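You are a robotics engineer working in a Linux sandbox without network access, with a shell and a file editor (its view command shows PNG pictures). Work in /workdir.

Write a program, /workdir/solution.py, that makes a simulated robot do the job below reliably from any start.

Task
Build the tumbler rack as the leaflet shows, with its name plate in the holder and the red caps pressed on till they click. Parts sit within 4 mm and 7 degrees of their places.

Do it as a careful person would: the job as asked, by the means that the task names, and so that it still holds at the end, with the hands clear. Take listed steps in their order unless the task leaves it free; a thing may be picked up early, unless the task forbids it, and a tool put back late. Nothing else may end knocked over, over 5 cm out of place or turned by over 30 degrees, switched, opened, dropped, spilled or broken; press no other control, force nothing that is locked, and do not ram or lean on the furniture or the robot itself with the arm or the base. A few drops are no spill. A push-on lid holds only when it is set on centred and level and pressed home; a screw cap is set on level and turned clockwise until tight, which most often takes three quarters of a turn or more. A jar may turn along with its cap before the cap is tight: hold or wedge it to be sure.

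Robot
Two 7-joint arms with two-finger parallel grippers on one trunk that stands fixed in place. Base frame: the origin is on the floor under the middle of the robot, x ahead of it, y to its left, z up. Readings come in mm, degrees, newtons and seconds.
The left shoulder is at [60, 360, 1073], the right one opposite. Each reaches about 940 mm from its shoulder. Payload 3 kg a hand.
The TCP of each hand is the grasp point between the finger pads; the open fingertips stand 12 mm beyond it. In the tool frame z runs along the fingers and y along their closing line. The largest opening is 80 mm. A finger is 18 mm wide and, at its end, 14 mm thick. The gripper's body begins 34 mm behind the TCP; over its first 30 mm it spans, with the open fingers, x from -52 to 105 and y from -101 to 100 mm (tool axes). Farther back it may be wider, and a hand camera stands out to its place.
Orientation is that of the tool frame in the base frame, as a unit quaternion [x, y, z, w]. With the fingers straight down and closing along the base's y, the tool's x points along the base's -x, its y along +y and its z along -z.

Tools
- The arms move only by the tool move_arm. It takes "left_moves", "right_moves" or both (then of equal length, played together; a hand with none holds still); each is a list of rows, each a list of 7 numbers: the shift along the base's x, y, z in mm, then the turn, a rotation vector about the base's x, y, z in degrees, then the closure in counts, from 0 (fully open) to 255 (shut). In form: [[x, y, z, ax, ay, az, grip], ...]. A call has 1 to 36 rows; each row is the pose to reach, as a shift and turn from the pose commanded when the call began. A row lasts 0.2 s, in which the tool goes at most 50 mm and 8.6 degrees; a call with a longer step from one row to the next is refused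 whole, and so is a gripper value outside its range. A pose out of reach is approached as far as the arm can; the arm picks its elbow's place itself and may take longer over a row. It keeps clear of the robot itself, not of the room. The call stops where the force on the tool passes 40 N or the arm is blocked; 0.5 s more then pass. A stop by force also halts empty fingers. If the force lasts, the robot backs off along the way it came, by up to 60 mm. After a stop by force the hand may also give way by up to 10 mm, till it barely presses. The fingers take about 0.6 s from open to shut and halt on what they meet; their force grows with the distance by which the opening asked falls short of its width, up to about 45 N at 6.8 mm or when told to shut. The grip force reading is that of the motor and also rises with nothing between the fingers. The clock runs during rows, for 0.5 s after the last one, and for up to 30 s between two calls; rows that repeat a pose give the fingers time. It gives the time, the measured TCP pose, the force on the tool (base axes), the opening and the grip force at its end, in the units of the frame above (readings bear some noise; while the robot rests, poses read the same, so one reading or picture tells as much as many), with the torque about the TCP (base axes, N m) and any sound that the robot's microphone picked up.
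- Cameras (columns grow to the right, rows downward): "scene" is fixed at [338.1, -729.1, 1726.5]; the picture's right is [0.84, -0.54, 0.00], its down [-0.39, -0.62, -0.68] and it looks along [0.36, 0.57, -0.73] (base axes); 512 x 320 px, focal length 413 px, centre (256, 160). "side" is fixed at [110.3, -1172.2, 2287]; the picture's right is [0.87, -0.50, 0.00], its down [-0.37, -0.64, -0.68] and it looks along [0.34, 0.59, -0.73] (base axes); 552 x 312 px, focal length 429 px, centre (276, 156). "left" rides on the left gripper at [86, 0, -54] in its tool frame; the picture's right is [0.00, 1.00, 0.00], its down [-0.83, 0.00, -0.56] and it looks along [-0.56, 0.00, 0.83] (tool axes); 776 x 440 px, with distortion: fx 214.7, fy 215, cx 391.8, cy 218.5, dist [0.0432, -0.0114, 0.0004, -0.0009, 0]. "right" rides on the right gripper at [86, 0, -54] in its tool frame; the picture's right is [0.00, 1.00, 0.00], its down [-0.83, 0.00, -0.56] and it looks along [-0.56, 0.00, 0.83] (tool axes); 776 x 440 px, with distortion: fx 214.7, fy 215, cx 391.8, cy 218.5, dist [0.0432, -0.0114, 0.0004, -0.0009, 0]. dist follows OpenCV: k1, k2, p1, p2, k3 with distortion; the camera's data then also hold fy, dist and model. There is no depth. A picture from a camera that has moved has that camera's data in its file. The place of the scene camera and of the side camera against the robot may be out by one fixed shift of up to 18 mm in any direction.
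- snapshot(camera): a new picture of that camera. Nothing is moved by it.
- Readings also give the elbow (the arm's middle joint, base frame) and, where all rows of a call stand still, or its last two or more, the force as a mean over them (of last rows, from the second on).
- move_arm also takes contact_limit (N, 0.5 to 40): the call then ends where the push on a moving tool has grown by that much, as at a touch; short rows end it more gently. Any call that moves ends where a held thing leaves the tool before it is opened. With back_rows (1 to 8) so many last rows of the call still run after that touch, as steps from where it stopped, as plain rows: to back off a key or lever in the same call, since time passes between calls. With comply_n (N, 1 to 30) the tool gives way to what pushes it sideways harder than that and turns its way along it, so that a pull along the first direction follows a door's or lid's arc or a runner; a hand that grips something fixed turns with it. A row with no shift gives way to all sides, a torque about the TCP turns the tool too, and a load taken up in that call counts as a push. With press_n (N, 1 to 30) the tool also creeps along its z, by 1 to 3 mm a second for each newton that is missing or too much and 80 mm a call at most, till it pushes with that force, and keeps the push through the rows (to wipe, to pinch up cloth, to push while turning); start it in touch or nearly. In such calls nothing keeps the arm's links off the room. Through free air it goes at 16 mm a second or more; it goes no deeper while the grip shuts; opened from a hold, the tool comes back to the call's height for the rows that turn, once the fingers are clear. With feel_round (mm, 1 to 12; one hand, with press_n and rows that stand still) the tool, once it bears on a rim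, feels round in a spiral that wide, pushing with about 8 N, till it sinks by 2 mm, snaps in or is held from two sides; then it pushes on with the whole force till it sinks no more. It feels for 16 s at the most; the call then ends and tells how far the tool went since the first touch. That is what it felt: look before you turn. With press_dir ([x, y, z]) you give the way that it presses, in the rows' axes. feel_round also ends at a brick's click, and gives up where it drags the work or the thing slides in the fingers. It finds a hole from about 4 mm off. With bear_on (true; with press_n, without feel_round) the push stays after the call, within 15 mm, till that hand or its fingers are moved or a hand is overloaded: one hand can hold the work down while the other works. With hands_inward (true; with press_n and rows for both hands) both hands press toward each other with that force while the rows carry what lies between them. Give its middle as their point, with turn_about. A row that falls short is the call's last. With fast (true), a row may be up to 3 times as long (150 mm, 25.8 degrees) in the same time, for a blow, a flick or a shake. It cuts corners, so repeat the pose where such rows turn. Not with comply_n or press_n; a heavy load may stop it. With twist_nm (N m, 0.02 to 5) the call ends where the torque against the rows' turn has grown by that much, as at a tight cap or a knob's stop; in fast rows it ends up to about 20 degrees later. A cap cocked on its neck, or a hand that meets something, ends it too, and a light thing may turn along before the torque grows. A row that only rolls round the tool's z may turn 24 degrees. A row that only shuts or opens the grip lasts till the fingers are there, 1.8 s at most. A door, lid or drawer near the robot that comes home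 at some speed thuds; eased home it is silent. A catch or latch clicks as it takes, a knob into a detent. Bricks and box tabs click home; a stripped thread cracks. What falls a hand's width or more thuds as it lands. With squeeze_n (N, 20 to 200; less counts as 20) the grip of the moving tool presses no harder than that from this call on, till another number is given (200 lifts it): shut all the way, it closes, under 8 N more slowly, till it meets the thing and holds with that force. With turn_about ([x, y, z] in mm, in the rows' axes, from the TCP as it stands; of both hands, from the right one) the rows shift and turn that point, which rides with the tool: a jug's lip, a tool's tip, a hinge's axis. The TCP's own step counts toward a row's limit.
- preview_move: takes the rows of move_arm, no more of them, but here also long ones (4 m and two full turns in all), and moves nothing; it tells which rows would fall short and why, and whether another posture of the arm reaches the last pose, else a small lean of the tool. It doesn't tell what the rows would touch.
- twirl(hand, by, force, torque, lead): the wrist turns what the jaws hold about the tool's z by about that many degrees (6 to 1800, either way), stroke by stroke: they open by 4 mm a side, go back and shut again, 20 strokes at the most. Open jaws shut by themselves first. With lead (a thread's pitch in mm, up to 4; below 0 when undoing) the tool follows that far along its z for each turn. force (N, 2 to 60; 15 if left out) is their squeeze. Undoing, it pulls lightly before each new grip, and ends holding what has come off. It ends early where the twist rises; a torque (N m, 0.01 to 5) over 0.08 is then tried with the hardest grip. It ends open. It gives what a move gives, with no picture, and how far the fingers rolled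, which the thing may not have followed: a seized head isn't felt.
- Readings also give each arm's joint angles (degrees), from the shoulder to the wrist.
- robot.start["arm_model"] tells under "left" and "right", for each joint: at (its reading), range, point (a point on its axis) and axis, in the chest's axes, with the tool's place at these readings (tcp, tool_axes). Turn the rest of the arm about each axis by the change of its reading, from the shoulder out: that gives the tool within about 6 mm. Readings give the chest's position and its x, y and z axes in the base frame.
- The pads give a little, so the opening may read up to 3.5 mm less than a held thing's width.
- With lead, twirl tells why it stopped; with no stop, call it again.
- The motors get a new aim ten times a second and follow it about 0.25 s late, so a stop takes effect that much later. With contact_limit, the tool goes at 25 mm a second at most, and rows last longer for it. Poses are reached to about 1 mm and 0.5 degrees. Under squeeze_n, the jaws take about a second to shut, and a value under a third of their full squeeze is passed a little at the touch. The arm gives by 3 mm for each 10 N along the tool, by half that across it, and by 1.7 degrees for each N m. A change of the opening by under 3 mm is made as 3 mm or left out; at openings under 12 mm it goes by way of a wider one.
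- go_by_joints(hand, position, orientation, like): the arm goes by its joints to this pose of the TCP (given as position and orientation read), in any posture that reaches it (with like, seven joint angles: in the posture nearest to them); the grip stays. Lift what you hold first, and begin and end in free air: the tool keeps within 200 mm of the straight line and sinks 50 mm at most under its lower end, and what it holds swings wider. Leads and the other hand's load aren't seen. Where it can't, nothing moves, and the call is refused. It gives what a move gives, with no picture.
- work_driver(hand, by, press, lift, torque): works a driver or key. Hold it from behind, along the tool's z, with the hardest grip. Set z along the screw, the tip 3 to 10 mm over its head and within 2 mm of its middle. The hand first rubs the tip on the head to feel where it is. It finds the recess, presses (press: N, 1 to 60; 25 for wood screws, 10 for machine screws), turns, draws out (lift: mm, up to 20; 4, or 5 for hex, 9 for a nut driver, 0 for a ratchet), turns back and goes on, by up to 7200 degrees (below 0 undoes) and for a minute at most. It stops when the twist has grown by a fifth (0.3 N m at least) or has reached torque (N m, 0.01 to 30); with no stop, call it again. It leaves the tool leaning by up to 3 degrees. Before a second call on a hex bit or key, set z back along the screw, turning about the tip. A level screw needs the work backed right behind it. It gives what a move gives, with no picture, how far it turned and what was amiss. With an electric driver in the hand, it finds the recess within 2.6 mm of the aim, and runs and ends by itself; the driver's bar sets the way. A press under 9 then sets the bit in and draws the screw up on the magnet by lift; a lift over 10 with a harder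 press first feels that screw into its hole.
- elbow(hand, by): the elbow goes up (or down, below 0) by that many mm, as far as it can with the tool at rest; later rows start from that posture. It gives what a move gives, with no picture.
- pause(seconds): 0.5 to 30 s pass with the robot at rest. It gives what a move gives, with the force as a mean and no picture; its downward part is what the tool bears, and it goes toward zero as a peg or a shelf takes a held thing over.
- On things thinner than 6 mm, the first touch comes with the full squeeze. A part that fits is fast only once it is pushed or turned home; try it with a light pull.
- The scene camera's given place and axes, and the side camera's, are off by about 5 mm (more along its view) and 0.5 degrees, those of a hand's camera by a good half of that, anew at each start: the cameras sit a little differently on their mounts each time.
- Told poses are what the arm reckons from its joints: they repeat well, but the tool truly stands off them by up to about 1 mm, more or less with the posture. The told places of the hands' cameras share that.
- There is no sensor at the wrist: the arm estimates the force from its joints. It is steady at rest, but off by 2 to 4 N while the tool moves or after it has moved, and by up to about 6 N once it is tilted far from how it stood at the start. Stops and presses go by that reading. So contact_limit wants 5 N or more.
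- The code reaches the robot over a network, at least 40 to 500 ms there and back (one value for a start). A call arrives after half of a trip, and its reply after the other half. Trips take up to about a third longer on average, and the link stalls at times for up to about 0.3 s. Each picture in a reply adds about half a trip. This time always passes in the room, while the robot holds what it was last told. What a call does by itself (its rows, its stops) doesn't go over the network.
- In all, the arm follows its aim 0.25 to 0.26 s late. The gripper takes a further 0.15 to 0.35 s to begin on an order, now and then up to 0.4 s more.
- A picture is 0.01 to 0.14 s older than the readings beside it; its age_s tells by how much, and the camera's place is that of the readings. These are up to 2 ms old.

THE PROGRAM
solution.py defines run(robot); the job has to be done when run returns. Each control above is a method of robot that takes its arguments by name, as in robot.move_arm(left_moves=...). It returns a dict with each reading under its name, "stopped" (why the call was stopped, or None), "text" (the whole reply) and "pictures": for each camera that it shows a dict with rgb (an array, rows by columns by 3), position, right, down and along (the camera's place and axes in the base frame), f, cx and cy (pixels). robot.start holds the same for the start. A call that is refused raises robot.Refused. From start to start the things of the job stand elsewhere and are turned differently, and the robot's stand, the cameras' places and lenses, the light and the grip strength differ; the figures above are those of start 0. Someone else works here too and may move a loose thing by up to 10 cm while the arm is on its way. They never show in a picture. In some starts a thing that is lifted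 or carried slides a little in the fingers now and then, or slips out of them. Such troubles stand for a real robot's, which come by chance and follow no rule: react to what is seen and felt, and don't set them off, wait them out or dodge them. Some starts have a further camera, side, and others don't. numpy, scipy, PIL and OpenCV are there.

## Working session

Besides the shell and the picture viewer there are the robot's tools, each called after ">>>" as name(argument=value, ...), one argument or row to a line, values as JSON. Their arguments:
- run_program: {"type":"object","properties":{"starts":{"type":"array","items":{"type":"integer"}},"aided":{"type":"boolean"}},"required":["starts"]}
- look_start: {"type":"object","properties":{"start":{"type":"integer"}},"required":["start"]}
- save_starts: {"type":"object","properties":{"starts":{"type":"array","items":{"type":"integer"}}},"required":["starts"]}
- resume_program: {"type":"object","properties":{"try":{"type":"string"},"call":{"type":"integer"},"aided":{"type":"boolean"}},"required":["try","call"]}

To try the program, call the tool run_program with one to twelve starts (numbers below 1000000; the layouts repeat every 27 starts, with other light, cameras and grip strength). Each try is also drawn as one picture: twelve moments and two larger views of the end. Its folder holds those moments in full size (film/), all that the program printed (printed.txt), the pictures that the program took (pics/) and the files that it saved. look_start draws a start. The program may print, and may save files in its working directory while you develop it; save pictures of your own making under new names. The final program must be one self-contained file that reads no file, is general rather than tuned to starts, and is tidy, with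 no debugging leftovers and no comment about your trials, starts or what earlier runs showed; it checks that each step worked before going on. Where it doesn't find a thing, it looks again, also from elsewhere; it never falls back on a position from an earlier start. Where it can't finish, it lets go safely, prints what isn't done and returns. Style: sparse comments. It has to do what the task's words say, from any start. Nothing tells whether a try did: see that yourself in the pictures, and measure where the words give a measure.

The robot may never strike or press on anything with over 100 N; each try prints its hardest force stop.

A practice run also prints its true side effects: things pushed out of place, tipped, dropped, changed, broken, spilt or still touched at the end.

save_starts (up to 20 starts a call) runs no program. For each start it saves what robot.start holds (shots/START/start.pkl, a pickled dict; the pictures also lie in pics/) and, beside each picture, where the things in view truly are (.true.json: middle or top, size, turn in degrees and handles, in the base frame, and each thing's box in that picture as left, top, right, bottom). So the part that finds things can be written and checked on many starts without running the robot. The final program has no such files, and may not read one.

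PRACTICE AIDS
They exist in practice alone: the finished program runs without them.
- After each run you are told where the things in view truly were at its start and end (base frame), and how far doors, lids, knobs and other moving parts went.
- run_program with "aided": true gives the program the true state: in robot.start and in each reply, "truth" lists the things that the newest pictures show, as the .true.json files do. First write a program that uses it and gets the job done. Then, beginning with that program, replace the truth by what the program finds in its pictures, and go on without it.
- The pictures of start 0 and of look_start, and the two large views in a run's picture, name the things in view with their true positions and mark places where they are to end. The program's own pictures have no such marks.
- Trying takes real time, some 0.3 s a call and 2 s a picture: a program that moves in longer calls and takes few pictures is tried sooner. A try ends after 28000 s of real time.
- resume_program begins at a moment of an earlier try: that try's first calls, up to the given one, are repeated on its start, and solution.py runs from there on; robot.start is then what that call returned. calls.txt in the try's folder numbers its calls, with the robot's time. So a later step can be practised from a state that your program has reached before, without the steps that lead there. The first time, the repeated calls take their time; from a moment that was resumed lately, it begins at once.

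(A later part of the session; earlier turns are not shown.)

```bash
cd /workdir; cat src/70_plan*
```

```text
# ---------------------------------------------------------------- planning

Grasp = collections.namedtuple("Grasp", "pose width opening cost")  # pose: the tool in the part's frame
Plan = collections.namedtuple("Plan", "hand part grasp seat target next_grasp", defaults=[None] * 3)
STAND_OFF = 55


def skimming(point, heading, pitch):
    """A tool pose above the point, with the lowest corner of its fingertips at that height."""
    return raised(tool_at(point, heading, pitch), 15.3 * np.cos(np.radians(abs(pitch) - 36.2)))


def post_grasps():
    holds = ((82, 0, 22, 0), (82, 0, 12, 1), (91, 0, 9, 3), (80, 5, 16, 2), (78, 11, 10, 4),
             (58, 4, 16, 3), (58, 11, 10, 4), (30, 4, 16, 4), (34, 11, 10, 5))  # height, set back, play, cost
    skews = ((0, 28, 0), (45, 39.6, 3), (25, 37.2, 6), (65, 37.2, 6))  # heading, width, cost
    for side, pitch in itertools.product(range(0, 360, 90), [*range(-70, 71, 10), *wrap(np.arange(90, 271, 20))]):
        for (z, back, play, cost), (skew, width, extra) in itertools.product(holds, skews):
            yield Grasp(tool_at((0, 0, z), side + skew, pitch) @ shift(z=-back), width, width + play,
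                        cost + extra + min(abs(pitch), 90) / 30 + (pitch < 0))
        if abs(pitch) > 80:
            yield Grasp(tool_at((0, 0, 4), side, pitch) @ shift(z=-3), 16, 30, 10)


def cap_grasps():
    for heading, pitch, (rise, opening) in itertools.product(
            range(0, 360, 15), (0, 10, 20, 28, 38, -20, -30, -35, -40, -45, -52), ((1.5, 52), (1.5, 42), (3.2, 44))):
        cost = abs(pitch) / 15 + (pitch < 0) + rise / 2 + (opening < 50)
        yield Grasp(CAP.swung(X * 180) @ skimming((0, 0, rise), heading, pitch), 34, opening, cost + 4)
        for back in (0, 3.5, 6.5) if abs(pitch) > 25 and opening > 42 else (0,):
            yield Grasp(turn(Z * heading) @ skimming((-back * np.sign(pitch), 0, rise), 0, pitch),
                        34, opening, cost + back ** 2 / 16)
    for heading, back in itertools.product(range(0, 360, 15), (3, 8)):
        for pitch in (-120, -90, -60, 60, 90, 120):
            yield Grasp(tool_at((0, 0, 6), heading, pitch) @ shift(z=-back), 34, 46, 4 + back / 4)
        for roll in (-90, 90):
            yield Grasp(tool_at(CAP.middle, heading, 90) @ upright(0, 0, -back - 5, roll), 15, 25, 5 + back / 4)


def span_grasps(shape, spots, heading, pitches):
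    """Grasps of a flat part from edge to edge, for when it lies on a face."""
    width = shape.size[0 if heading else 2]
    depths = [(0, 0.6 - shape.high[1], 2), (0, -7, 1), (0, -13, 0)]  # skew, depth of the fingertips, cost
    depths += [(skew * side, depth, cost) for side in (-1, 1)
               for skew, depth, cost in ((5, -4, 3), (10, -7, 3), (10, -14, 1), (16, -11, 4), (16, -18, 2))]
    for face, (x, z), about, pitch, (skew, depth, cost) in itertools.product((-90, 90), spots, (0, 180), pitches, depths):
        frame = shift(x, 0, z) @ turn(X * face) @ turn(Z * (heading + about)) @ turn(X * skew)
        yield Grasp(frame @ skimming((0, 0, depth), 0, pitch), width, width + 8, 3 + cost + abs(pitch) / 20 + abs(x) / 18)


def plate_grasps():
    for (heading, width), pitch in itertools.product(((0, 5), (90, 60), (180, 5), (270, 60)), range(-60, 61, 10)):
        yield Grasp(tool_at((0, 0, 42), heading, pitch), width, width + 16, abs(pitch) / 12 + width / 30)
    for heading, pitch in itertools.product((0, 180), range(0, 360, 20)):
        yield Grasp(tool_at(PLATE.middle, heading, pitch) @ shift(z=-23), 5, 17, 5)
    yield from span_grasps(PLATE, ((0, 25), (-16, 25), (16, 25)), 0, (0, -20, 20, -35, 35))
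    yield from span_grasps(PLATE, ((0, 11), (0, 25), (0, 35)), 90, (0, -20, 20, -35, 35, -45, 45))


def panel_grasps(shape):
    width, top = shape.size[1:]
    for x, heading, pitch in itertools.product((0, -18, 18, -60, 60), (0, 180), range(-40, 41, 10)):
        yield Grasp(tool_at((x, 0, top - 10 + abs(pitch) / 10), heading, pitch), width, 16, abs(pitch) / 12 + abs(x) / 25)
    for point, heading, pitch in itertools.product(face_band(104, 3, top - 3, 26), (0, 180), range(0, 360, 22)):
        yield Grasp(tool_at(point, heading, pitch), width, 16, 5 + abs(point[0]) / 40)
    yield from span_grasps(shape, [(x, top / 2) for x in (0, -18, 18, -52, 52, -77, 77, -96, 96)], 0, (0, -20, 20, -35, 35))


@functools.cache
def grasps(shape):
    """The ways to hold a shape, best first."""
    found = panel_grasps(shape) if shape in PANELS else {POST: post_grasps, CAP: cap_grasps, PLATE: plate_grasps}[shape]()
    return sorted((g for g in found if clearance(placed(g.pose, PALM), shape.boxes, 3) > 2), key=lambda g: g.cost)


def from_above(grasp):
    return grasp.pose[2, 2] < -0.15


def ways_round(shape):
    return [turn(Z * yaw) for yaw in range(0, 360, shape.period or 15)]


def way_out(tool):
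    """The direction in which open fingers best leave what lies between them."""
    closing = tool[:3, 1]
    return unit(Z - closing * closing[2]) if abs(closing[2]) < 0.7 and tool[2, 2] < -0.1 else -tool[:3, 2]


def swept(tool, gap, direction):
    return join(placed(moved(tool, direction * by), hand_boxes(gap)) for by in (0, 12, 30, STAND_OFF))


def strain(hand, tool):
    """What a tool pose costs the arm; infinite where it is out of reach."""
    reach = spare_reach(hand, tool)
    if reach < 5 or tool[2, 2] > 0.2 or reach > 400:
        return np.inf
    twist, roll = wrist_angles(hand, tool)
    return 25 / (reach + 3) + 25 / (164 - abs(roll)) + (twist / 90) ** 4 if abs(roll) < 156 and twist < 120 else np.inf


def fingertip_at(point, heading, lean):
    """A tool pose whose shut fingertips touch the point from above."""
    tool = moved(tool_at(point, heading), np.r_[0, 0, 0, lean])
    return tool @ shift(*np.clip(20 * tool[2, :3], -1, 1) * (9, 12, 12.3))


def straddle(plan):
    """Tool poses that bring the fingers round a part; one that barely fits is first pushed by one finger."""
    tool, grasp = plan.part.pose @ plan.grasp.pose, plan.grasp.pose
    if plan.grasp.opening <= OPEN:
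        return [tool]
    skew = grasp[2, 1] * grasp[2, 2]
    side = -np.sign(skew if abs(skew) > 0.01 else tool[2, 1] + 1e-6)
    second_tip = apply(grasp, [(x, -side * OPEN / 2, 12) for x in (-9, 9)])[:, 1] * np.sign(grasp[1, 2])
    roll = np.degrees((second_tip.max() + plan.part.shape.high[1] + 5) / 92)
    tip = shift(0, side * 52, 12)
    return [tool @ shift(y=side * out) @ tip @ turn(X * side * by) @ inv(tip)
            for by, out in ((roll, 3), (roll, -3.5), (0, -4.5))]


def route(hand, start, goal, body, things, laden):
    """Rows that lead over the things to a goal; a load is kept low, if need be by a way round."""
    def over(vias):
        poses = np.array([start] + way(hand, [start, *vias, goal], 9, 2.6))
        lowest = np.full(len(poses), min(start[2, 3], goal[2, 3])) if low else poses[:, 2, 3].copy()
        poses[:, 2, 3], heights = 0, lowest.copy()
        boxes = np.array([placed(pose, body) for pose in poses])
        blocked = np.arange(len(poses))
        while len(blocked) and heights.max() < 1100:
            lifted = boxes[blocked]
            lifted[:, :, 0, 2] += heights[blocked, None]
            blocked = blocked[clearances(join(lifted), things, margin).reshape(len(blocked), -1).min(1) < margin]
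            heights[blocked] += 8
        heights[[0, -1]] = np.maximum(heights[[0, -1]], (start[2, 3], goal[2, 3]))
        apart = abs(np.subtract.outer(*[np.arange(len(poses))] * 2))
        poses[:, 2, 3] = (heights - 15 * np.maximum(apart - 3, 0)).max(1)
        strained = vias and max(strain(hand, pose) for pose in poses) == np.inf
        return np.inf if strained else (poses[:, 2, 3] - lowest + 40).sum(), list(poses)

    stride, margin = (28, 14) if laden else (45, 22)
    low = laden and max(start[2, 2], goal[2, 2]) < -0.6
    if close_to(start, goal, 15, 8):
        return way(hand, [start, goal])
    halfway = way(hand, [start, goal], 5, 2)
    halfway = halfway[len(halfway) // 2]
    detours = [[moved(halfway, np.r_[x - halfway[0, 3], y, 0])] for x in (640, 720, 800) for y in (-90, 0, 90)]
    poses = min(map(over, [[], *detours] if low else [[]]), key=lambda option: option[0])[1]
    rows = poses[:1]
    for pose, following in zip(poses[1:], poses[2:]):
        if not close_to(rows[-1], following, stride, 8):
            rows.append(pose)
    return halting(hand, [start, poses[0]], stride) + rows[1:] + poses[-1:] * 2 + way(hand, [poses[-1], goal], stride)


def cheapest(branches, limit=np.inf):
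    """The cheapest plan, with its cost, in a tree whose forks are iterators of (added cost, branch)."""
    order = itertools.count()
    queue = [(0.0, next(order), branches)]
    while queue:
        cost, _, branch = heapq.heappop(queue)
        if isinstance(branch, Plan):
            return cost, branch
        for extra, further in branch:
            if cost + extra < limit:
                heapq.heappush(queue, (cost + extra, next(order), further))
    return np.inf, None


class Planner:
    """Finds how to get a part to a seat: straight, by way of the table, or by way of the other hand."""

    def __init__(self, scene, shape, shunned):
        self.scene, self.shape, self.shunned = scene, shape, shunned
        self.solid, self.things = join([scene.ground, scene.rack_boxes()]), join([scene.ground, scene.screens()])
        self.others = functools.cache(lambda part: join([scene.fixtures] + [p.boxes for p in scene.loose if p is not part]))
        self.free_seats, self.spots, self.takers, self.pushers = map(
            functools.cache, (self.find_seats, self.find_spots, self.find_takers, self.find_pushers))

    def effort(self, hand, tool):
        return strain(hand, tool) + 8 * sum(close_to(tool, pose, 10, 14) for pose in self.shunned[hand])

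    def crowding(self, boxes, part):
        if clearance(boxes, self.solid, 2) < 0.3:
            return np.inf
        room = clearance(boxes, self.others(part), 12)
        return (12 - room) ** 2 / 30 if room > 0.5 else np.inf

    def cramp(self, hand, *tools):
        """The cost of bringing the forearm near to things."""
        room = clearance(join(wrist_boxes(hand, tool) for tool in tools), self.things, 28)
        return 28 - room if room > 4 else np.inf

    def picks(self, parts, then):
        def reach(plan):
            tool = plan.part.pose @ plan.grasp.pose
            yield self.effort(plan.hand, tool), room(plan, tool)

        def room(plan, tool):
            boxes = join([swept(tool, plan.grasp.opening, way_out(tool)), swept(tool, plan.grasp.width, Z)])
            yield self.crowding(boxes, plan.part) + self.cramp(plan.hand, tool), then(plan)

        for part, hand, grasp in itertools.product(parts, HANDS, grasps(self.shape)):
            yield grasp.cost, reach(Plan(hand, part, grasp))

    def hardship(self, parts):
        """The cost of just taking up the easiest of the parts."""
        return cheapest(self.picks(parts, lambda plan: [(0, plan)]))[0]

    def openings(self):
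        """The first moves; parts that have fallen on the rack or on other parts come before the rest."""
        scene, parts = self.scene, self.scene.at_hand(self.shape)
        rack = placed(scene.floor, box(-140, 140, -140, 140, 0, 200))
        fallen = [part for part in parts if clearance(part.boxes, join(
            [rack] + [placed(shift(z=25), other.boxes) for other in scene.loose if other is not part])) < -1]
        return [(0, self.moves(fallen)), (200, self.moves([part for part in parts if part not in fallen]))]

    def moves(self, parts):
        """To take one of the parts, or to shove one that lies or leans badly."""
        lying = [part for part in parts if self.shape is CAP or abs(part.pose[2, 2]) < 0.8]
        hardship = self.hardship(parts)
        shove = cheapest(self.shoves(lying), hardship - 3)[1] if hardship > (11 if self.shape in PANELS else 9) else None
        yield 0, shove or self.picks(parts, self.onward)
        yield 40, self.rightings([part for part in parts if self.shape.period == 180
                                  and abs(part.pose[2, 2]) > 0.6 and tilt_of(part.pose) > 6])
        yield 100, self.shoves(lying if hardship < np.inf else [])

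    def onward(self, plan):
        yield 0, self.to_seats(plan)
        yield 5, self.to_spots(plan)
        yield 12, self.to_other_hand(plan)

    def to_place(self, plan, seat, pose):
        def room(target):
            tool = target @ plan.grasp.pose
            boxes = join([placed(tool, finger_boxes(plan.grasp.width)), swept(tool, plan.grasp.width + 14, Z)])
            yield self.crowding(boxes, plan.part) + self.cramp(plan.hand, tool), plan._replace(seat=seat, target=target)

        for target in pose @ ways_round(self.shape) if from_above(plan.grasp) else ():
            swing = abs(wrap(yaw_of(target @ inv(plan.part.pose))))
            yield self.effort(plan.hand, target @ plan.grasp.pose) + swing / 200, room(target)

    def to_seats(self, plan):
        for rank, seat in enumerate(self.free_seats(plan.part)):
            yield 7 * rank ** 0.5, self.to_place(plan, seat, self.scene.floor @ seat.pose)

    def to_spots(self, plan):
        for cost, spot in self.spots():
            yield cost, self.to_place(plan, None, spot)

    def find_seats(self, part):
        """The open seats that no other loose part lies across, the farthest first."""
        floor, home = self.scene.floor, SHOULDER["left" if self.shape in PANELS else "right"]
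        seats = [seat for seat in self.scene.open_seats(self.shape)
                 if clearance(placed(floor, grown(seat.boxes, seat.depth * Z)), self.others(part)) > -1]
        return sorted(seats, key=lambda seat: -norm(apply(floor, seat.middle) - home))

    def find_spots(self):
        """Free places to stand a part on, each with the cost of taking it on from there."""
        scene, shape = self.scene, self.shape
        spots = []
        for x, y in [(0, 0), *itertools.product((-112, -75, -40, 10), (-290, -240, -195, 190, 240))]:
            middle = scene.floor[:3, 3] + (x, y, 0)
            levels = scene.level(middle + CORNERS * 22)
            for yaw in {POST: (0, 30, 60), CAP: (0,)}.get(shape, ()):
                spot = upright(*middle[:2], levels[0], yaw_of(scene.floor) + yaw)
                if not np.ptp(levels) and clearance(placed(spot, grown(shape.boxes, [22, 22, -1])), scene.screens()) > 0:
                    near_edge = (x < -50) * shape.size[2] / 15
                    spots.append((cheapest(self.picks([Part(shape, spot)], self.to_seats), 25)[0] + near_edge, spot))
        return spots

    def find_takers(self, hand, part):
        """The grasps with which a hand may take a part over, each with the cost of going on with it."""
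        takers = [(grasp.cost + cheapest(self.to_seats(Plan(hand, part, grasp)))[0], grasp)
                  for grasp in itertools.islice(filter(from_above, grasps(self.shape)), 100)]
        return sorted((taker for taker in takers if taker[0] < np.inf), key=lambda taker: taker[0])

    def to_other_hand(self, plan):
        def room(grasp):
            return swept(grasp.pose, min(grasp.width + 20, OPEN), -grasp.pose[:3, 2])

        giver = room(plan.grasp)
        takers = (taker for taker in self.takers(OTHER[plan.hand], plan.part) if clearance(giver, room(taker[1]), 9) > 8)
        for cost, grasp in itertools.islice(takers, 4):
            yield cost, self.meetings(plan._replace(next_grasp=grasp))

    def overhang(self, part, pose, point):
        """How far a point lies outside of the places where the part, so posed, bears on things."""
        outline = apply(pose, self.shape.edges[:, :3])
        feet = np.float32(outline[inside(outline, grown(join([self.solid, self.others(part)]), 3.5)), :2])
        return max(0, -cv2.pointPolygonTest(cv2.convexHull(feet), tuple(point[:2]), True)) if len(feet) else np.inf

    def find_pushers(self, part):
        """The ways to set shut fingertips on a part without tipping it, best first."""
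        sides = (28 * np.eye(3) if self.shape is CAP
                 else (part.pose[:3, :3] * self.shape.size).T[np.argsort(-self.shape.size)])
        leans = [-pitch * turn(Z * toward)[:3, 1]
                 for pitch in (15, 24, 31, 38, 48) for toward in (-70, -30, 0, 30, 70)] + [0 * Y]
        pushers = []
        for share in [(0, 0), (-0.25, 0), (0.25, 0), *itertools.product((-0.42, 0.42), (0, -0.3, 0.3))]:
            above = part.middle + share @ sides[:2] + 300 * Z
            point = above - Z * free_sight(above, -Z[None], part.boxes)
            tipping = min(self.overhang(part, part.pose, point), norm(share @ sides[:2])) / 3
            for hand, heading, lean in itertools.product(HANDS, range(0, 360, 15),
                                                        leans * (abs(share[0]) < 0.3 or len(pushers) < 40)):
                tool = fingertip_at(point, heading, lean)
                cost = self.effort(hand, tool) + 4 * norm(share) + tipping + norm(lean) / 20
                if cost < np.inf and self.crowding(swept(tool, 0, Z), part) < np.inf:
                    pushers.append((cost, hand, tool))
        return sorted(pushers, key=lambda pusher: pusher[0])

    def push(self, hand, part, tool, step):
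        """The plan, if there is room for it, that draws a part along under shut fingertips."""
        tools = [moved(tool, by) for by in np.linspace(0, step, int(norm(step) / 12) + 2)]
        if strain(hand, tools[-1]) < np.inf:
            boxes = join(placed(tool, hand_boxes(0)) for tool in tools)
            yield (self.crowding(boxes, part) + self.cramp(hand, *tools) / 3,
                   Plan(hand, part, Grasp(inv(part.pose) @ tool, 0, 0, 0), target=moved(part.pose, step)))

    def rightings(self, parts):
        """Plans that draw the top edge of a flat part away from what it leans on."""
        size = self.shape.size
        for part, share, hand, heading, lean, aside in itertools.product(
                parts, (0, -0.1, 0.1, -0.3, 0.3), HANDS, range(0, 360, 90), range(-45, 46, 15), (2, 4, 6)):
            face = part.pose[:3, 1] * np.copysign(1, part.pose[2, 1])
            away = unit(face * (1, 1, 0))
            top = apply(part.pose, self.shape.middle + size * (share, *np.copysign(0.5, part.pose[2, 1:3])))
            tool = fingertip_at(top + aside * away, yaw_of(part.pose) + heading, lean * away)
            if self.scene.is_safe(part.middle + away * size[2]) and self.crowding(swept(tool, 0, Z), part) < np.inf:
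                yield (self.effort(hand, tool) + 8 * abs(share) + abs(lean) / 20 + aside / 2,
                       self.push(hand, part, tool, away * size[2] * (face[2] + 0.25)))

    def shoves(self, parts):
        """Plans that drag a part under the fingertips to where it can be taken."""
        def slide(part, step):
            up = upmost_axis(part.pose)
            steps = np.linspace(0, step, int(norm(step) / 12) + 2)
            underside = corners(part.boxes)[:, 2].max() - abs(up @ part.pose[:3, :3]) @ self.shape.size - TABLE
            climbs = np.clip(steps @ up / -up[2], 0, MAT_TOP * (underside > MAT_TOP + 1))[:, None] * Z
            things = join([self.solid, self.others(part)])
            path = join(placed(moved(part.pose, by), self.shape.boxes) for by in steps + climbs)
            if (clearances(things, path, 0) > clearances(things, part.boxes, 0) - 1.5).all():
                for cost, _, _ in self.pushers(part)[:1]:
                    yield cost, prospects(part, step, cost)

        def prospects(part, step, least):
            target = moved(part.pose, step)
            flat = rested(self.shape, target, self.scene.level)
            sinks = (self.overhang(part, target, part.middle + step)
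                     and clearance(placed(flat, self.shape.boxes), self.solid) > -2)
            after = Part(self.shape, flat if sinks else target)
            cost, plan = cheapest((cost, self.push(hand, part, tool, step)) for cost, hand, tool in self.pushers(part)[:150])
            if plan:
                yield cost - least, ease(plan, after)

        def ease(plan, after):
            scene = copy.copy(self.scene)
            scene.loose = [part for part in scene.loose if part is not plan.part]
            yield min(Planner(scene, self.shape, self.shunned).hardship([after]) / 3,
                      10 + abs(after.middle[0] - 680) / 10), plan

        comb = self.scene.mats["left"]  # a drag across its teeth takes the mat along
        for part, heading, distance in itertools.product(parts, range(0, 360, 15), (20, 35, 60, 100, 150, 200)):
            step = turn(Z * heading)[:3, 0] * distance
            on_comb = lies_over(part.middle, comb, MAT) and part.middle[2] > TABLE + 25
            if self.scene.is_safe(part.middle + step) and not (on_comb and abs(step @ comb[:3, 1]) > 20):
                yield distance / (12 if self.shape is CAP else 50), slide(part, step)

    def meetings(self, plan):
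        """Poses in the air at which both hands can hold the part, each coming from its own side."""
        def room(target):
            limbs = [join([placed(target @ pose, PALM), arm_boxes(hand, target @ pose)]) for hand, pose in holds.items()]
            if clearance(*limbs) > 5 and clearance(join(limbs + [placed(target, self.shape.boxes)]), things) > 25:
                yield 0, plan._replace(target=target)

        holds = {plan.hand: plan.grasp.pose, OTHER[plan.hand]: plan.next_grasp.pose}
        things = self.scene.screens(plan.part)
        square_on = shift(*-self.shape.middle)
        between = apply(holds["left"], -207 * Z) - apply(holds["right"], -207 * Z)
        square_on = turn(Rotation.align_vectors([Y], [between])[0].as_rotvec(degrees=True)) @ square_on
        y = self.scene.floor[1, 3] - (0 if self.shape in PANELS else 200)
        for z, yaw, roll in itertools.product((950, 1030), (0, -30, 30), range(0, 360, 20)):
            target = upright(680, y, z, yaw) @ turn(Y * roll) @ square_on
            yield sum(self.effort(hand, target @ pose) + 1 + (target @ pose)[2, 2]
                      for hand, pose in holds.items()) / 3, room(target)
```

```bash
cd /workdir; cat src/00_head* src/50_arms*; ls runs | tail -30
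```

```text
"""Builds the tumbler rack: name plate, posts, walls, lower and upper dividers, caps.

Lengths are in mm and angles in degrees; poses are 4x4 matrices in the base frame.
"""
import collections
import contextlib
import copy
import functools
import heapq
import itertools
import re

import cv2
import numpy as np
from scipy import ndimage
from scipy.optimize import least_squares
from scipy.spatial.transform import Rotation

X, Y, Z = np.eye(3)
TABLE = 740.0
HANDS = ("right", "left")
OTHER = {"left": "right", "right": "left"}
SIDE = {"left": 1, "right": -1}


class Setback(Exception):
    """A step did not work out; it may be tried again after a new look."""


# ---------------------------------------------------------------- arms

SHOULDER = {hand: np.array([60.0, 360.0 * side, 1073.0]) for hand, side in SIDE.items()}
FULL_STRETCH = 719.3
OPEN = 80.0
GIVE = 0.66  # mm for each newton of a press
WRIST = join(placed(shift(88) @ turn(Y * angle), box(-43, 43, -50, 128, -18, 18)) for angle in (0, 45, 90, 135))


def wrist_of(hand, tool):
    axis = tool[:3, 2]
    behind = tool[:3, 3] - 207 * axis
    toward = SHOULDER[hand] - behind
    return behind + 88 * unit(toward - axis * (toward @ axis))


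def spare_reach(hand, tool):
    return FULL_STRETCH - norm(wrist_of(hand, tool) - SHOULDER[hand])


def elbow_of(hand, wrist):
    span = SHOULDER[hand] - wrist
    return wrist + 0.55 * span + Z * np.sqrt(max(0.0, 393 ** 2 - (0.55 * norm(span)) ** 2))


def wrist_angles(hand, tool):
    """Estimates of the forearm's twist and of the tool's roll, each from the middle of its range."""
    forearm = unit(tool[:3, 3] - 207 * tool[:3, 2] + 90 * Z - elbow_of(hand, wrist_of(hand, tool)))
    toward, under = -forearm @ tool[:3, :3], unit(forearm * forearm[2] - Z)
    twist = np.arccos(np.clip(tool[:3, 2] @ under / max(norm(toward[:2]), 1e-6), -1, 1))
    return np.degrees(twist), wrap(SIDE[hand] * np.degrees(np.arctan2(toward[1], toward[0])) + 45)


def arm_boxes(hand, tool):
    """Rough boxes round the wrist and the forearm."""
    wrist, behind = wrist_of(hand, tool), tool[:3, 3] - 207 * tool[:3, 2]
    boxes = []
    for a, b, half in ((behind, wrist, 46), (wrist, elbow_of(hand, wrist), 50)):
        along = unit(b - a)
        across = unit(np.cross(along, Z + 1e-3))
        boxes.append([(a + b) / 2, along, across, np.cross(along, across), [norm(b - a) / 2 + 35, half + 20, half]])
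    return np.array(boxes)


def wrist_boxes(hand, tool, last_joint=None):
    """The forearm's end, which stands out to one side; the last joint's angle is estimated unless given."""
    x, y, _ = apply(inv(tool), wrist_of(hand, tool))
    return placed(tool @ upright(0, 0, -207, np.degrees(np.arctan2(y, x)) if last_joint is None else -last_joint), WRIST)


def lean_and_heading(hand, tool):
    """Splits a tool's turn; the heading is counted the way round that the wrist can go."""
    lean = unit(np.cross(-Z, tool[:3, 2])) * np.degrees(np.arccos(np.clip(-tool[2, 2], -1, 1)))
    out = tool[:3, 3] - SHOULDER[hand]
    easy = np.degrees(np.arctan2(out[1], out[0])) - 45 * SIDE[hand]
    about = easy + SIDE[hand] * wrist_angles(hand, tool)[1]
    return np.r_[lean, about + wrap(yaw_of(turn(-lean) @ tool) + 180 - about)]


def way(hand, poses, stride=45.0, twist=8.0):
    """Evenly spaced poses along the legs between the given ones, without the first."""
    steps = []
    for a, b in zip(poses, poses[1:]):
        start, end = (np.r_[pose[:3, 3], lean_and_heading(hand, pose)] for pose in (a, b))
        change = end - start
        count = int(max(norm(change[:3]) / stride, (norm(change[3:6]) + abs(change[6])) / twist)) + 1
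        for k in range(1, count + 1):
            at = start + change * k / count
            steps.append(shift(*at[:3]) @ turn(at[3:6]) @ tool_at((0, 0, 0), at[6]))
    return steps


def halting(hand, poses, stride=45.0):
    """Like way, with a halt at each pose so that no corner is cut."""
    legs = [way(hand, leg, stride) for leg in zip(poses, poses[1:]) if not close_to(*leg, 0.5, 0.5)]
    return [pose for leg in legs for pose in leg + leg[-1:]]


class Arms:
    def __init__(self, robot):
        self.robot, self.reading = robot, robot.start
        self.aim = {hand: self.tool(hand) for hand in HANDS}
        self.opening = {hand: OPEN for hand in HANDS}
        self.clicked = False
        self.sunk = dict.fromkeys(HANDS, 0.0)  # how far a press has left the robot's aim below the tool

    def tool(self, hand):
        pose = shift(*self.reading[hand + "_position"])
        pose[:3, :3] = Rotation.from_quat(self.reading[hand + "_orientation"]).as_matrix()
        return pose

    def gap(self, hand):
        return self.reading[hand + "_finger_gap"]

    def boxes(self, hand):
        return join([placed(self.tool(hand), hand_boxes(self.gap(hand))), arm_boxes(hand, self.tool(hand))])

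    def rows(self, hand, poses):
        counts = int(round(255 * (1 - self.opening[hand] / OPEN)))
        rows, spin = [], np.zeros(3)
        for pose in poses:
            step = step_between(self.aim[hand], pose)
            spin = min(step[3:], step[3:] - 360 * unit(step[3:]), key=lambda same, last=spin: norm(same - last))
            rows.append([*map(float, step[:3]), *map(float, spin), counts])
        return rows

    def call(self, control, **arguments):
        try:
            self.reading = getattr(self.robot, control)(**arguments)
        except self.robot.Refused as refusal:
            raise Setback(f"a move was refused ({refusal})") from refusal
        self.clicked |= bool(re.search("heard:.*(snap|click)", self.reading["text"]))

    def play(self, poses, **options):
        """Runs the poses given for each hand; returns why it stopped early, or None."""
        length = max(len(p) for p in poses.values())
        poses = {hand: p + p[-1:] * (length - len(p)) for hand, p in poses.items()}
        size = 36 if all(close_to(self.aim[hand], pose, np.inf, 160) for hand, p in poses.items() for pose in p) else 20
        for first in range(0, length, size):
            batch = {hand: p[first:first + size] for hand, p in poses.items()}
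            self.call("move_arm", **{hand + "_moves": self.rows(hand, p) for hand, p in batch.items()}, **options)
            stopped = self.reading["stopped"]
            LOG.move(self, batch, options)  # DEV
            for hand, p in batch.items():
                lag = step_between(p[-1], self.tool(hand))
                lost = stopped or norm(lag[:3]) > 2.5 or norm(lag[3:]) > 1.2
                self.aim[hand] = moved(p[-1], lag * (1.0 if lost else 0.3))
                self.sunk[hand] += GIVE * options.get("press_n", 0)
            if stopped:
                return stopped
        return None

    def move(self, hand, *poses, stride=45.0, **options):
        return self.play({hand: way(hand, [self.aim[hand], *poses], stride)}, **options)

    def move_exactly(self, hand, *poses, **options):
        """Moves on from where the tool is read to be, which takes out its standing lag."""
        self.aim[hand] = self.tool(hand)
        return self.move(hand, *poses, **options)

    def withdraw(self, hand, step):
        sunk, self.sunk[hand] = self.sunk[hand], 0.0
        return self.move_exactly(hand, moved(self.tool(hand), step + sunk * Z), stride=45 if sunk else 20)

    def move_both(self, poses):
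        return self.play({hand: way(hand, [self.aim[hand], *p]) for hand, p in poses.items()})

    def nudge(self, hand, step, **options):
        return self.move(hand, moved(self.aim[hand], np.asarray(step, float)), **options)

    def grip(self, hand, opening):
        self.opening[hand] = float(np.clip(opening, 0, OPEN))
        self.play({hand: [self.aim[hand]]})

    def unwind(self, hand):
        """Brings a twisted arm back to its easy posture; the tool ends where it is."""
        if abs(np.array(self.reading[hand + "_joint angles"])[[2, 4]]).max() > 55:
            with contextlib.suppress(Setback):
                self.call("go_by_joints", hand=hand, position=self.reading[hand + "_position"],
                          orientation=self.reading[hand + "_orientation"], like=[0, -5, 0, 135, 0, 50, 0])
            self.aim[hand] = self.tool(hand)
            LOG('  unwound', hand, self.reading[hand + "_joint angles"])  # DEV

    def can_follow(self, hand, poses):
        steps = way(hand, [self.aim[hand], *poses], 250, 40)
        try:
            text = self.robot.preview_move(**{hand + "_moves": self.rows(hand, steps)})["text"]
        except self.robot.Refused as refusal:
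            LOG('  refused', refusal)  # DEV
            return False
        if "short" in text: LOG('  preview', len(steps), text[:600])  # DEV
        return "short" not in text


033_start14
033_start16
033_start2
033_start20
033_start23
033_start5
034_start108
034_start137
034_start165
034_start193
034_start223
034_start251
034_start279
034_start308
034_start337
034_start365
034_start393
034_start421
035_start223
035_start251
035_start449
035_start477
035_start508
035_start537
035_start565
035_start593
035_start595
035_start626
035_start654
035_start685
```

```bash
cd /workdir; cat lg.sh lb.sh; grep -n "SETBACK\|PLAN\| held\|slip" runs/035_start223/printed.txt | cut -c1-200 | tail -40; ls runs/035_start223
```

```text
#!/bin/sh
# lg.sh run [from to]: brief log ; with range shows moves too
f=$(ls -d /workdir/runs/$1* | head -1)/log.txt
if [ -z "$2" ]; then grep -v -e "view #" -e "^      #" -e register -e "^ plan" -e confirm $f | sed -e 's/  */ /g' -e 's/\[ /[/g' | cut -c1-${W:-230}
else awk -v a=$2 -v b=$3 '/#[0-9]+/{match($0,/#[0-9]+/); n=substr($0,RSTART+1,RLENGTH-1)+0} n>=a&&n<=b' $f | sed -e 's/  */ /g' -e 's/\[ /[/g' -e 's/; the commanded pose.*//' | cut -c1-${W:-250}; fi
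#!/bin/sh
W=320 ./lg.sh $1 | awk '/DROP/{f=1} f' | grep -v -e "^ mat" -e still -e unwound -e "slipped out" -e "^ seated" -e "^ inspect" -e "^ lowered" -e "^ held" | awk '!/^ not/ || $(NF-3)>0.42' | sed -e 's/np.float64//g' -e 's/ [0-9]* s real//' -e 's/ to \[[^]]*\] yaw [-0-9.]* tilt [-0-9.]* seat/ seat/' | awk '/^MARK/{m=$2; next} {print m, $0}' | cut -c1-${W2:-200}
calls.txt
film
film.png
log.txt
m012.pkl
m020.pkl
m041.pkl
m059.pkl
m076.pkl
pics
printed.txt
solution.py
v002.pkl
v003.pkl
v005.pkl
v006.pkl
v008.pkl
v009.pkl
v011.pkl
v012.pkl
v014.pkl
v017.pkl
v020.pkl
v025.pkl
v035.pkl
v036.pkl
v041.pkl
v046.pkl
v054.pkl
v059.pkl
v063.pkl
v071.pkl
v076.pkl
v080.pkl
v089.pkl
v094.pkl
v099.pkl
v104.pkl
v109.pkl
v114.pkl
```

```bash
cd /workdir; cat src/01_dev.py; cat dev/L.py
```

```text
import pickle, time, os, traceback  # DEV
np.set_printoptions(suppress=True, precision=1, linewidth=200)  # DEV
class _Log:  # DEV
    n = 0; t0 = time.time(); file = None; robot = None  # DEV
    def start(s, robot):  # DEV
        s.file = open('log.txt', 'w'); s.calls = 0  # DEV
        class Counted:  # DEV
            def __getattr__(c, name):  # DEV
                a = getattr(robot, name)  # DEV
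                if not callable(a) or name == 'Refused': return a  # DEV
                def f(*x, **k):  # DEV
                    s.calls += 1; return a(*x, **k)  # DEV
                return f  # DEV
        return Counted()  # DEV
    def move(s, arms, batch, options):  # DEV
        r = arms.reading  # DEV
        extra = [l for l in r['text'].split('\n') if not l.startswith(('left_', 'right_', 'chest', 'time_s', 'left joints', 'right joints', 'stops so'))]  # DEV
        for h, p in batch.items():  # DEV
            s('      #%d t%.0f' % (s.calls, r['time_s']), h[0], len(p), p[-1][:3, 3], lean_and_heading(h, p[-1])[[0, 1, 3]].round(), 'err', step_between(p[-1], arms.tool(h)), 'F', np.array(r[h + '_force']), 'M', np.round(r[h + '_moment'], 2).tolist() if options else '', 'gap', arms.gap(h), 'q', np.round(r[h + '_joint angles']).astype(int), options or '', ' | '.join(e[:200] for e in extra))  # DEV
    def state(s, scene):  # DEV
        d = {k: v for k, v in scene.__dict__.items() if k not in ('arms', 'seats', 'loose')}  # DEV
        return dict(d, loose=[(p.shape.name, p.pose) for p in scene.loose], filled=[q.filled for q in scene.seats])  # DEV
    def restore(s, scene, d):  # DEV
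        d = dict(d); names = {q.shape.name: q.shape for q in scene.seats}  # DEV
        for q, f in zip(scene.seats, d.pop('filled')): q.filled = f  # DEV
        scene.loose = [Part(names[n], p) for n, p in d.pop('loose')]; scene.__dict__.update(d)  # DEV
    def view(s, view, scene):  # DEV
        s('      view #%d' % s.calls, view.hand)  # DEV
        pickle.dump(dict(hand=view.hand, tool=view.tool, camera=view.camera, screens=view.screens, gap=scene.arms.gap(view.hand), picture={k: v for k, v in view.picture.items() if k != 'rgb'}, state=s.state(scene)), open('v%03d.pkl' % s.calls, 'wb'))  # DEV
    def mark(s, scene):  # DEV
        pickle.dump(s.state(scene), open('m%03d.pkl' % s.calls, 'wb')); s('MARK', s.calls, '%.0f s real' % (time.time() - s.t0))  # DEV
    def __call__(s, *a):  # DEV
        print(*['%.2f' % x if isinstance(x, (float, np.floating)) else ('%s yaw %.1f tilt %.1f' % (x[:3, 3], yaw_of(x), tilt_of(x)) if getattr(x, 'shape', 0) == (4, 4) else x) for x in a], flush=True, file=s.file)  # DEV
LOG = _Log()  # DEV
import glob,pickle,os,time,sys,json
from PIL import Image, ImageDraw
_src=''.join(open(f).read() for f in sorted(glob.glob('/workdir/src/[0-9]*.py')))
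if open('/workdir/dev/_all.py').read()!=_src:
    _t='/workdir/dev/_all%d.tmp'%os.getpid(); open(_t,'w').write(_src); os.replace(_t,'/workdir/dev/_all.py')
from _all import *
np.set_printoptions(suppress=True,precision=2,linewidth=200)
from cam import load,stack
def told(p):
    T=np.eye(4); T[:3,:3]=Rotation.from_matrix(np.c_[p['right'],p['down'],p['along']]).as_matrix(); T[:3,3]=p['position']; return T
def toolp(p):
    T=np.eye(4); T[:3,:3]=Rotation.from_quat(p['quat']).as_matrix(); T[:3,3]=p['tcp']; return T
def draw(view,items,s=2,crop=None,screens=NO_BOXES,flip=True):
    im=Image.fromarray(view.picture['rgb']); im=im.resize((int(im.width*s),int(im.height*s)),Image.BICUBIC); d=ImageDraw.Draw(im)
    for sh,pose in items:
        i=visible_edges(view,sh,pose,screens)
        if not len(i): continue
        t=Trace(view,sh,pose,i,2); m,st=t.misses(pose)
        for (u,v),mm in zip((t.pixels+.5)*s,m): d.rectangle([u-1,v-1,u,v],fill=(0,255,255) if abs(mm)<.8 else (255,0,255))
    if crop is not None: im=im.crop([int(c*s) for c in crop])
    return im.rotate(180) if flip and view.rgb.shape[1]==776 else im
def pic(view):
    p=dict(view.picture); p['position']=view.eye; p['right'],p['down'],p['along']=view.camera[:3,:3].T; return p
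def rel(a,b): return step_between(np.eye(4),inv(a)@b)

def dl(run,pat='*'):
    return [dict(pickle.load(open(f,'rb')),file=os.path.basename(f)) for f in sorted(glob.glob('/workdir/runs/%s/d*_%s.pkl'%(run,pat)))]
def truth(s):
    out={}
    for f in glob.glob('/workdir/shots/%d/pics/*.true.json'%s):
        for t in json.load(open(f))['things']: out[(t['name'],tuple(t['centre']) if 'centre' in t else tuple(t.get('top',())))]=t
    return list(out.values())
def grid(ims,out,cols=2,labels=None):
    W=max(i.width for i in ims);H=max(i.height for i in ims)
    M=Image.new('RGB',(W*cols,H*((len(ims)+cols-1)//cols)))
    for k,i in enumerate(ims):
        i=i.copy()
        if labels: ImageDraw.Draw(i).text((4,2),str(labels[k]),fill=(255,255,0),font_size=18,stroke_width=2,stroke_fill=(0,0,0))
        M.paste(i,((k%cols)*W,(k//cols)*H))
    M.save(out)
def img(d,s=1):
    im=Image.fromarray(d['picture']['rgb']).rotate(180); return im.resize((int(im.width*s),int(im.height*s)),Image.LANCZOS) if s!=1 else im
SURV=[0,4,9,11,13,16,17,18,19,21,23,24]
def mkview(d,mount=None):
    return View(d['picture'],d['tool']@mount if mount is not None else told(d['picture']),join([placed(d['tool'],grown(hand_boxes(d['gap'])[:8],3)),d['other']]))
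SHAPES={s.name:s for s in (POST,WALL,LOWER,UPPER,PLATE,CAP)}
def rundir(run): return "/workdir/runs/"+run if os.path.isdir("/workdir/runs/"+run) else sorted(glob.glob('/workdir/runs/%s*'%run))[0]
def vlist(run): return sorted(int(os.path.basename(f)[1:-4]) for f in glob.glob(rundir(run)+'/v*.pkl'))
def vw(run,n):
    d=pickle.load(open(rundir(run)+'/v%03d.pkl'%n,'rb'))
    pics=sorted((f for f in glob.glob(rundir(run)+'/pics/*.png')),key=lambda f:int(os.path.basename(f).split('_')[0]))
    vs=vlist(run); f=pics[len(pics)-len(vs)+vs.index(n)]; assert d['hand'] in f
    v=View(dict(d['picture'],rgb=np.array(Image.open(f).convert('RGB'))),d['camera'],d['screens']); v.hand,v.tool,v.gap,v.state,v.n=d['hand'],d['tool'],d['gap'],d['state'],n
    return v
def mkscene(state,arms=None):
    sc=Scene(arms); LOG.restore(sc,state); return sc
def mark(run,n): return mkscene(pickle.load(open(rundir(run)+'/m%03d.pkl'%n,'rb')))
def plist(run): return sorted((f for f in glob.glob(rundir(run)+'/pics/*.png') if 'left' in f or 'right' in f),key=lambda f:int(os.path.basename(f).split('_')[0]))[2:]
def pv(f,other=None):
    p=json.load(open(f[:-4]+'.json')); p['rgb']=np.array(Image.open(f).convert('RGB'))
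    cam=told(p); tool=cam@inv(MOUNT)
    v=View(p,cam,placed(tool,grown(join([finger_boxes(84),PALM[:1]]),2))); v.tool=tool; v.hand='left' if 'left' in f else 'right'; v.name=os.path.basename(f)[:-4]
    return v
```

```bash
cd /workdir; W=260 ./lg.sh 035_start223 76 120 | grep -v "view #"
```

```text
 register again right 0.84 0.62 254 [0.3 0.2 -0.4 0.1 -0. 0.2]
 seated 0.84 free 0.85 [0.1 0.1 0.4 -0. -0.3 -0.2]
 inspect corner post 0.84 122 1.00 [0. 0.3 0.1 0. -0.1 0. ]
MARK 76 322 s real
PLAN corner post right 202.53 from [904.2 -392.5 747.3] yaw 71.8 tilt 0.1 to [573.4 114.3 746. ] yaw 92.3 tilt 0.0 seat grasp [0. 0. 82.] (28, 50) [-9. -29. 0. -18.] [1. -30. 0. 2.] 42.63 170.10
 #79 t154 r 11 [904.2 -392.3 884.3] [-9. -29. -18.] err [-0.4 0.4 0.1 -0. 0.1 -0.1] F [1.4 1.1 1.2] M gap 49.80 q [26 67 -44 67 46 33 -1] 
 confirm corner post 0.83 130 1.00 [-0.4 -0.3 0.4 0.1 0.1 -0.4]
 #81 t156 r 1 [903.9 -392.8 876.7] [-10. -28. -19.] err [0.2 -0.8 -0.2 -0.1 -0. -0.2] F [0.3 1.2 -1.9] M gap 49.80 q [26 68 -43 66 46 32 0] 
 #82 t159 r 2 [903.9 -392.9 829.7] [-10. -28. -19.] err [0.2 0.9 -0.2 -0.1 -0. -0.1] F [0.9 1.4 -1. ] M [-0.03, 0.24, -0.06] gap 49.80 q [24 72 -41 64 46 30 0] {'contact_limit': 8} 
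 #83 t161 r 1 [903.9 -392.6 829.6] [-10. -28. -19.] err [0.1 0.8 -0.1 -0.1 0. 0.3] F [1.2 2.1 -1.4] M gap 27.50 q [24 72 -41 64 46 29 0] 
 #84 t162 r 3 [904. -392.4 857.6] [-10. -28. -18.] err [-0.3 0.8 -0.7 -0.2 0. 0.2] F [0.8 1.3 -1.4] M gap 27.50 q [25 69 -42 66 45 31 0] 
 plan corner post right 0.73 from [903.7 -392. 775.1] yaw 71.7 tilt 0.2 to [573.4 114.3 746. ] yaw 92.3 tilt 0.0 seat grasp [-0. 0.2 81.8] (28, 80.0) [-10. -28. 0. -18.] [1. -30. 0. 2.] 46.55 170.24
 #86 t169 r 27 [573.1 114.3 867.8] [1. -30. 2.] err [-0.1 0.1 -0. -0. 0.3 -0. ] F [1.8 0.4 -2. ] M gap 21.80 q [95 54 -52 106 42 22 24] 
 #87 t171 r 1 [573.1 114.3 857.8] [1. -30. 2.] err [0.3 0.4 9.8 -0. 0.3 -0. ] F [-0.7 1. -1.3] M [-0.2, 0.07, -0.07] gap 21.80 q [95 54 -52 106 42 22 24] {'contact_limit': 9} stopped in row 1 (right hand): the force on the tool changed by as much as was asked
SETBACK an arm was stopped 
 #88 t172 r 2 [573.4 114.7 902.6] [1. -30. 2.] err [-0.9 0.2 0. -0. 0.1 -0. ] F [0.9 0.6 -2.3] M gap 21.80 q [97 51 -56 107 39 25 24] 
 still 0.20 slid 0.26
 held 0.26 [26.3] 85 [2.7 0.1 6.4 0.2 -3.2 0.1] [0.9 0.4 0.3 0.4 0.8 0.8] [-0. 0. 0.]
 plan corner post right 0.62 from [572.1 114.9 820.8] yaw 92.3 tilt 0.5 to [573.4 114.3 746. ] yaw 92.3 tilt 0.0 seat grasp [-0. 0.2 81.8] (22, 80.0) [1. -30. 0. 2.] [1. -30. 0. 2.] 176.99 170.24
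 #91 t174 r 3 [573.1 114.3 867.8] [1. -30. 2.] err [-0.1 -0.6 0.1 0.2 -0.4 0. ] F [1.4 1.2 0.1] M gap 21.80 q [94 54 -52 107 41 20 24] 
 #92 t176 r 1 [573.1 114.3 857.8] [1. -30. 2.] err [0.3 -0.5 10.1 0.1 -0.4 0. ] F [1.3 0.3 1.5] M [0.02, 0.41, -0.05] gap 21.60 q [94 54 -52 107 40 21 24] {'contact_limit': 9} stopped in row 1 (right hand): the force on the tool changed by as much as was asked
SETBACK an arm was stopped 
 #93 t177 r 2 [573.4 113.8 902.9] [1. -30. 2.] err [-0.3 -0.4 -1. -0. 0. 0. ] F [0.9 1. -1.6] M gap 21.60 q [97 51 -55 108 38 23 25] 
 still 0.20 slid 0.25
 held 0.25 [25.1] 78 [11.7 0.5 8.6 -0.5 11.8 0.3] [1.2 0.4 0.4 0.3 1.3 0.8] [0. 0. 0.]
 plan corner post right 0.62 from [573.8 113.6 820.1] yaw 92.3 tilt 0.4 to [573.4 114.3 746. ] yaw 92.3 tilt 0.0 seat grasp [-0. 0.2 81.8] (22, 80.0) [1. -30. 0. 2.] [1. -30. 0. 2.] 179.35 170.24
 #96 t180 r 3 [573.1 114.3 867.8] [1. -30. 2.] err [-0.1 0.1 0.2 -0. 0.3 -0. ] F [0.9 1.1 -0.1] M gap 21.60 q [94 53 -51 106 39 21 25] 
 #97 t181 r 1 [573.1 114.3 857.8] [1. -30. 2.] err [0.1 0.2 10.2 -0. 0.3 -0. ] F [2.4 1.3 0.2] M [-0.14, 0.42, -0.02] gap 21.60 q [94 53 -51 106 39 21 25] {'contact_limit': 9} stopped in row 1 (right hand): the force on the tool changed by as much as was asked
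SETBACK an arm was stopped 
 #98 t182 r 2 [573.2 114.5 903. ] [1. -30. 2.] err [-0.9 -0.1 -1. -0. 0. -0. ] F [0.9 1.5 -2.4] M gap 21.60 q [96 50 -55 107 37 24 26] 
 still 0.22 slid 0.25
 held 0.22 [22.2] 74 [-0.7 -0.4 -0.3 0.1 -1.5 -0.1] [1.5 0.4 0.4 0.4 1.9 0.8] [-0. -0.1 0. ]
 plan corner post right 0.62 from [572. 114.4 820.2] yaw 92.3 tilt 0.4 to [573.4 114.3 746. ] yaw 92.3 tilt 0.0 seat grasp [-0. 0.2 81.8] (22, 80.0) [1. -30. 0. 2.] [1. -30. 0. 2.] 177.67 170.24
 #101 t185 r 3 [573.1 114.3 867.8] [1. -30. 2.] err [-0.1 0.5 0.6 -0.3 -0.2 0. ] F [0.1 2.2 -0.8] M gap 21.60 q [94 53 -51 106 38 21 26] 
 #102 t186 r 1 [573.1 114.3 857.8] [1. -30. 2.] err [-0. 0.5 9.8 -0.3 -0.2 0. ] F [1.7 1. 0.2] M [-0.22, 0.23, 0.09] gap 21.60 q [94 53 -51 106 38 21 26] {'contact_limit': 9} stopped in row 1 (right hand): the force on the tool changed by as much as was asked
SETBACK an arm was stopped 
 #103 t188 r 2 [573.1 114.8 902.6] [1. -30. 2.] err [0.1 -0.8 -0.7 -0. 0. 0. ] F [1.8 2.7 -0.2] M gap 21.60 q [96 50 -54 108 36 23 27] 
 still 0.20 slid 0.30
 held 0.30 [30.] 104 [-4.6 0.3 9.1 -0.2 -14.6 0.2] [0.9 0.3 0.3 0.3 0.6 0.7] [0. 0. -0.]
 plan corner post right 0.62 from [573.6 113.6 820.1] yaw 92.3 tilt 0.3 to [573.4 114.3 746. ] yaw 92.3 tilt 0.0 seat grasp [-0. 0.2 81.8] (22, 80.0) [1. -30. 0. 2.] [1. -30. 0. 2.] 177.81 170.24
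 #106 t191 r 3 [573.1 114.3 867.8] [1. -30. 2.] err [0.3 -0.4 0.5 0.5 -0. -0. ] F [1.9 0.9 -0.4] M gap 21.60 q [93 52 -50 107 38 20 26] 
 #107 t192 r 1 [573.1 114.3 857.8] [1. -30. 2.] err [0.7 -0.4 10.4 0.6 0. 0. ] F [-0.5 1.1 -0.9] M [-0.12, -0.05, 0.12] gap 21.60 q [93 52 -50 107 37 20 26] {'contact_limit': 9} stopped in row 1 (right hand): the force on the tool changed by as much as was ask
SETBACK an arm was stopped 
 #108 t193 r 2 [573.8 113.9 903.2] [2. -30. 2.] err [-1.1 0.3 -0.3 -0.1 0.1 -0. ] F [1.1 2.4 -2.5] M gap 21.60 q [95 49 -54 108 35 23 27] 
 still 0.19 slid 0.26
 held 0.26 [25.7] 100 [-3.4 0.1 8.4 0. -14.4 -0. ] [1.2 0.3 0.3 0.3 0.6 0.7] [-0. 0. 0.]
 plan corner post right 0.62 from [572.8 114.9 821.1] yaw 92.3 tilt 0.5 to [573.4 114.3 746. ] yaw 92.3 tilt 0.0 seat grasp [-0. 0.2 81.8] (22, 80.0) [2. -30. 0. 2.] [1. -30. 0. 2.] 178.91 170.24
 #111 t196 r 3 [573.1 114.3 867.8] [1. -30. 2.] err [-0.2 0.2 -0. -0.4 -0.2 0. ] F [1.4 1.1 1.1] M gap 21.60 q [93 52 -50 107 36 20 27] 
 #112 t197 r 1 [573.1 114.3 857.8] [1. -30. 2.] err [-0.1 0.2 10. -0.1 -0.2 0.1] F [1. 1.9 1.3] M [-0.01, 0.3, -0.12] gap 21.60 q [93 52 -50 107 36 20 27] {'contact_limit': 9} stopped in row 1 (right hand): the force on the tool changed by as much as was asked
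SETBACK an arm was stopped 
 #113 t198 r 2 [573. 114.5 902.8] [1. -30. 2.] err [-0.6 -0.3 -0.8 -0.1 0.1 -0.1] F [0.7 0.3 -2.3] M gap 21.60 q [95 49 -54 108 34 23 28] 
 still 0.18 slid 0.26
 held 0.26 [25.6] 93 [11.5 0.4 17.4 -0.2 1. 0.2] [1.1 0.4 0.4 0.3 0.8 0.8] [-0. 0. 0.]
 #115 t202 r 8 [600. 201. 846.9] [1. -30. 2.] err [-0.4 -0.3 -0.1 0.1 -0.1 0.1] F [2. 1.8 -2.7] M gap 21.60 q [86 64 -48 84 32 30 37] 
 #116 t203 r 3 [599.9 200.9 740. ] [1. -30. 2.] err [0.2 0.1 104. 0.1 -0.1 0.1] F [3.1 2.3 -0.6] M [-0.28, 0.37, -0.07] gap 21.60 q [86 64 -48 84 32 30 37] {'contact_limit': 6} stopped in row 1 (right hand): the force on the tool changed by as much as was aske
 #117 t204 r 1 [600.1 201. 844. ] [1. -30. 2.] err [0. 0. 0. 0. 0. 0.] F [3.1 2.4 -0.9] M gap 34.60 q [86 64 -48 84 32 30 37] 
 #118 t206 r 4 [600.1 201.2 909. ] [1. -30. 2.] err [-0.5 -0.3 -0.5 -0.1 0.1 -0. ] F [1.6 2.2 -1.1] M gap 34.60 q [88 58 -51 85 29 34 37] 
 #119 t211 r 19 [540. -430. 1010.] [0. -0. -0.] err [-0.2 -0.1 -0.5 -0.1 0.2 -0. ] F [0.4 1.9 -1.4] M gap 34.60 q [112 12 -122 135 13 52 -18] 
 unwound right [-3.9, -6.1, -4.4, 135.3, -0.5, 51.2, -8.1]
```

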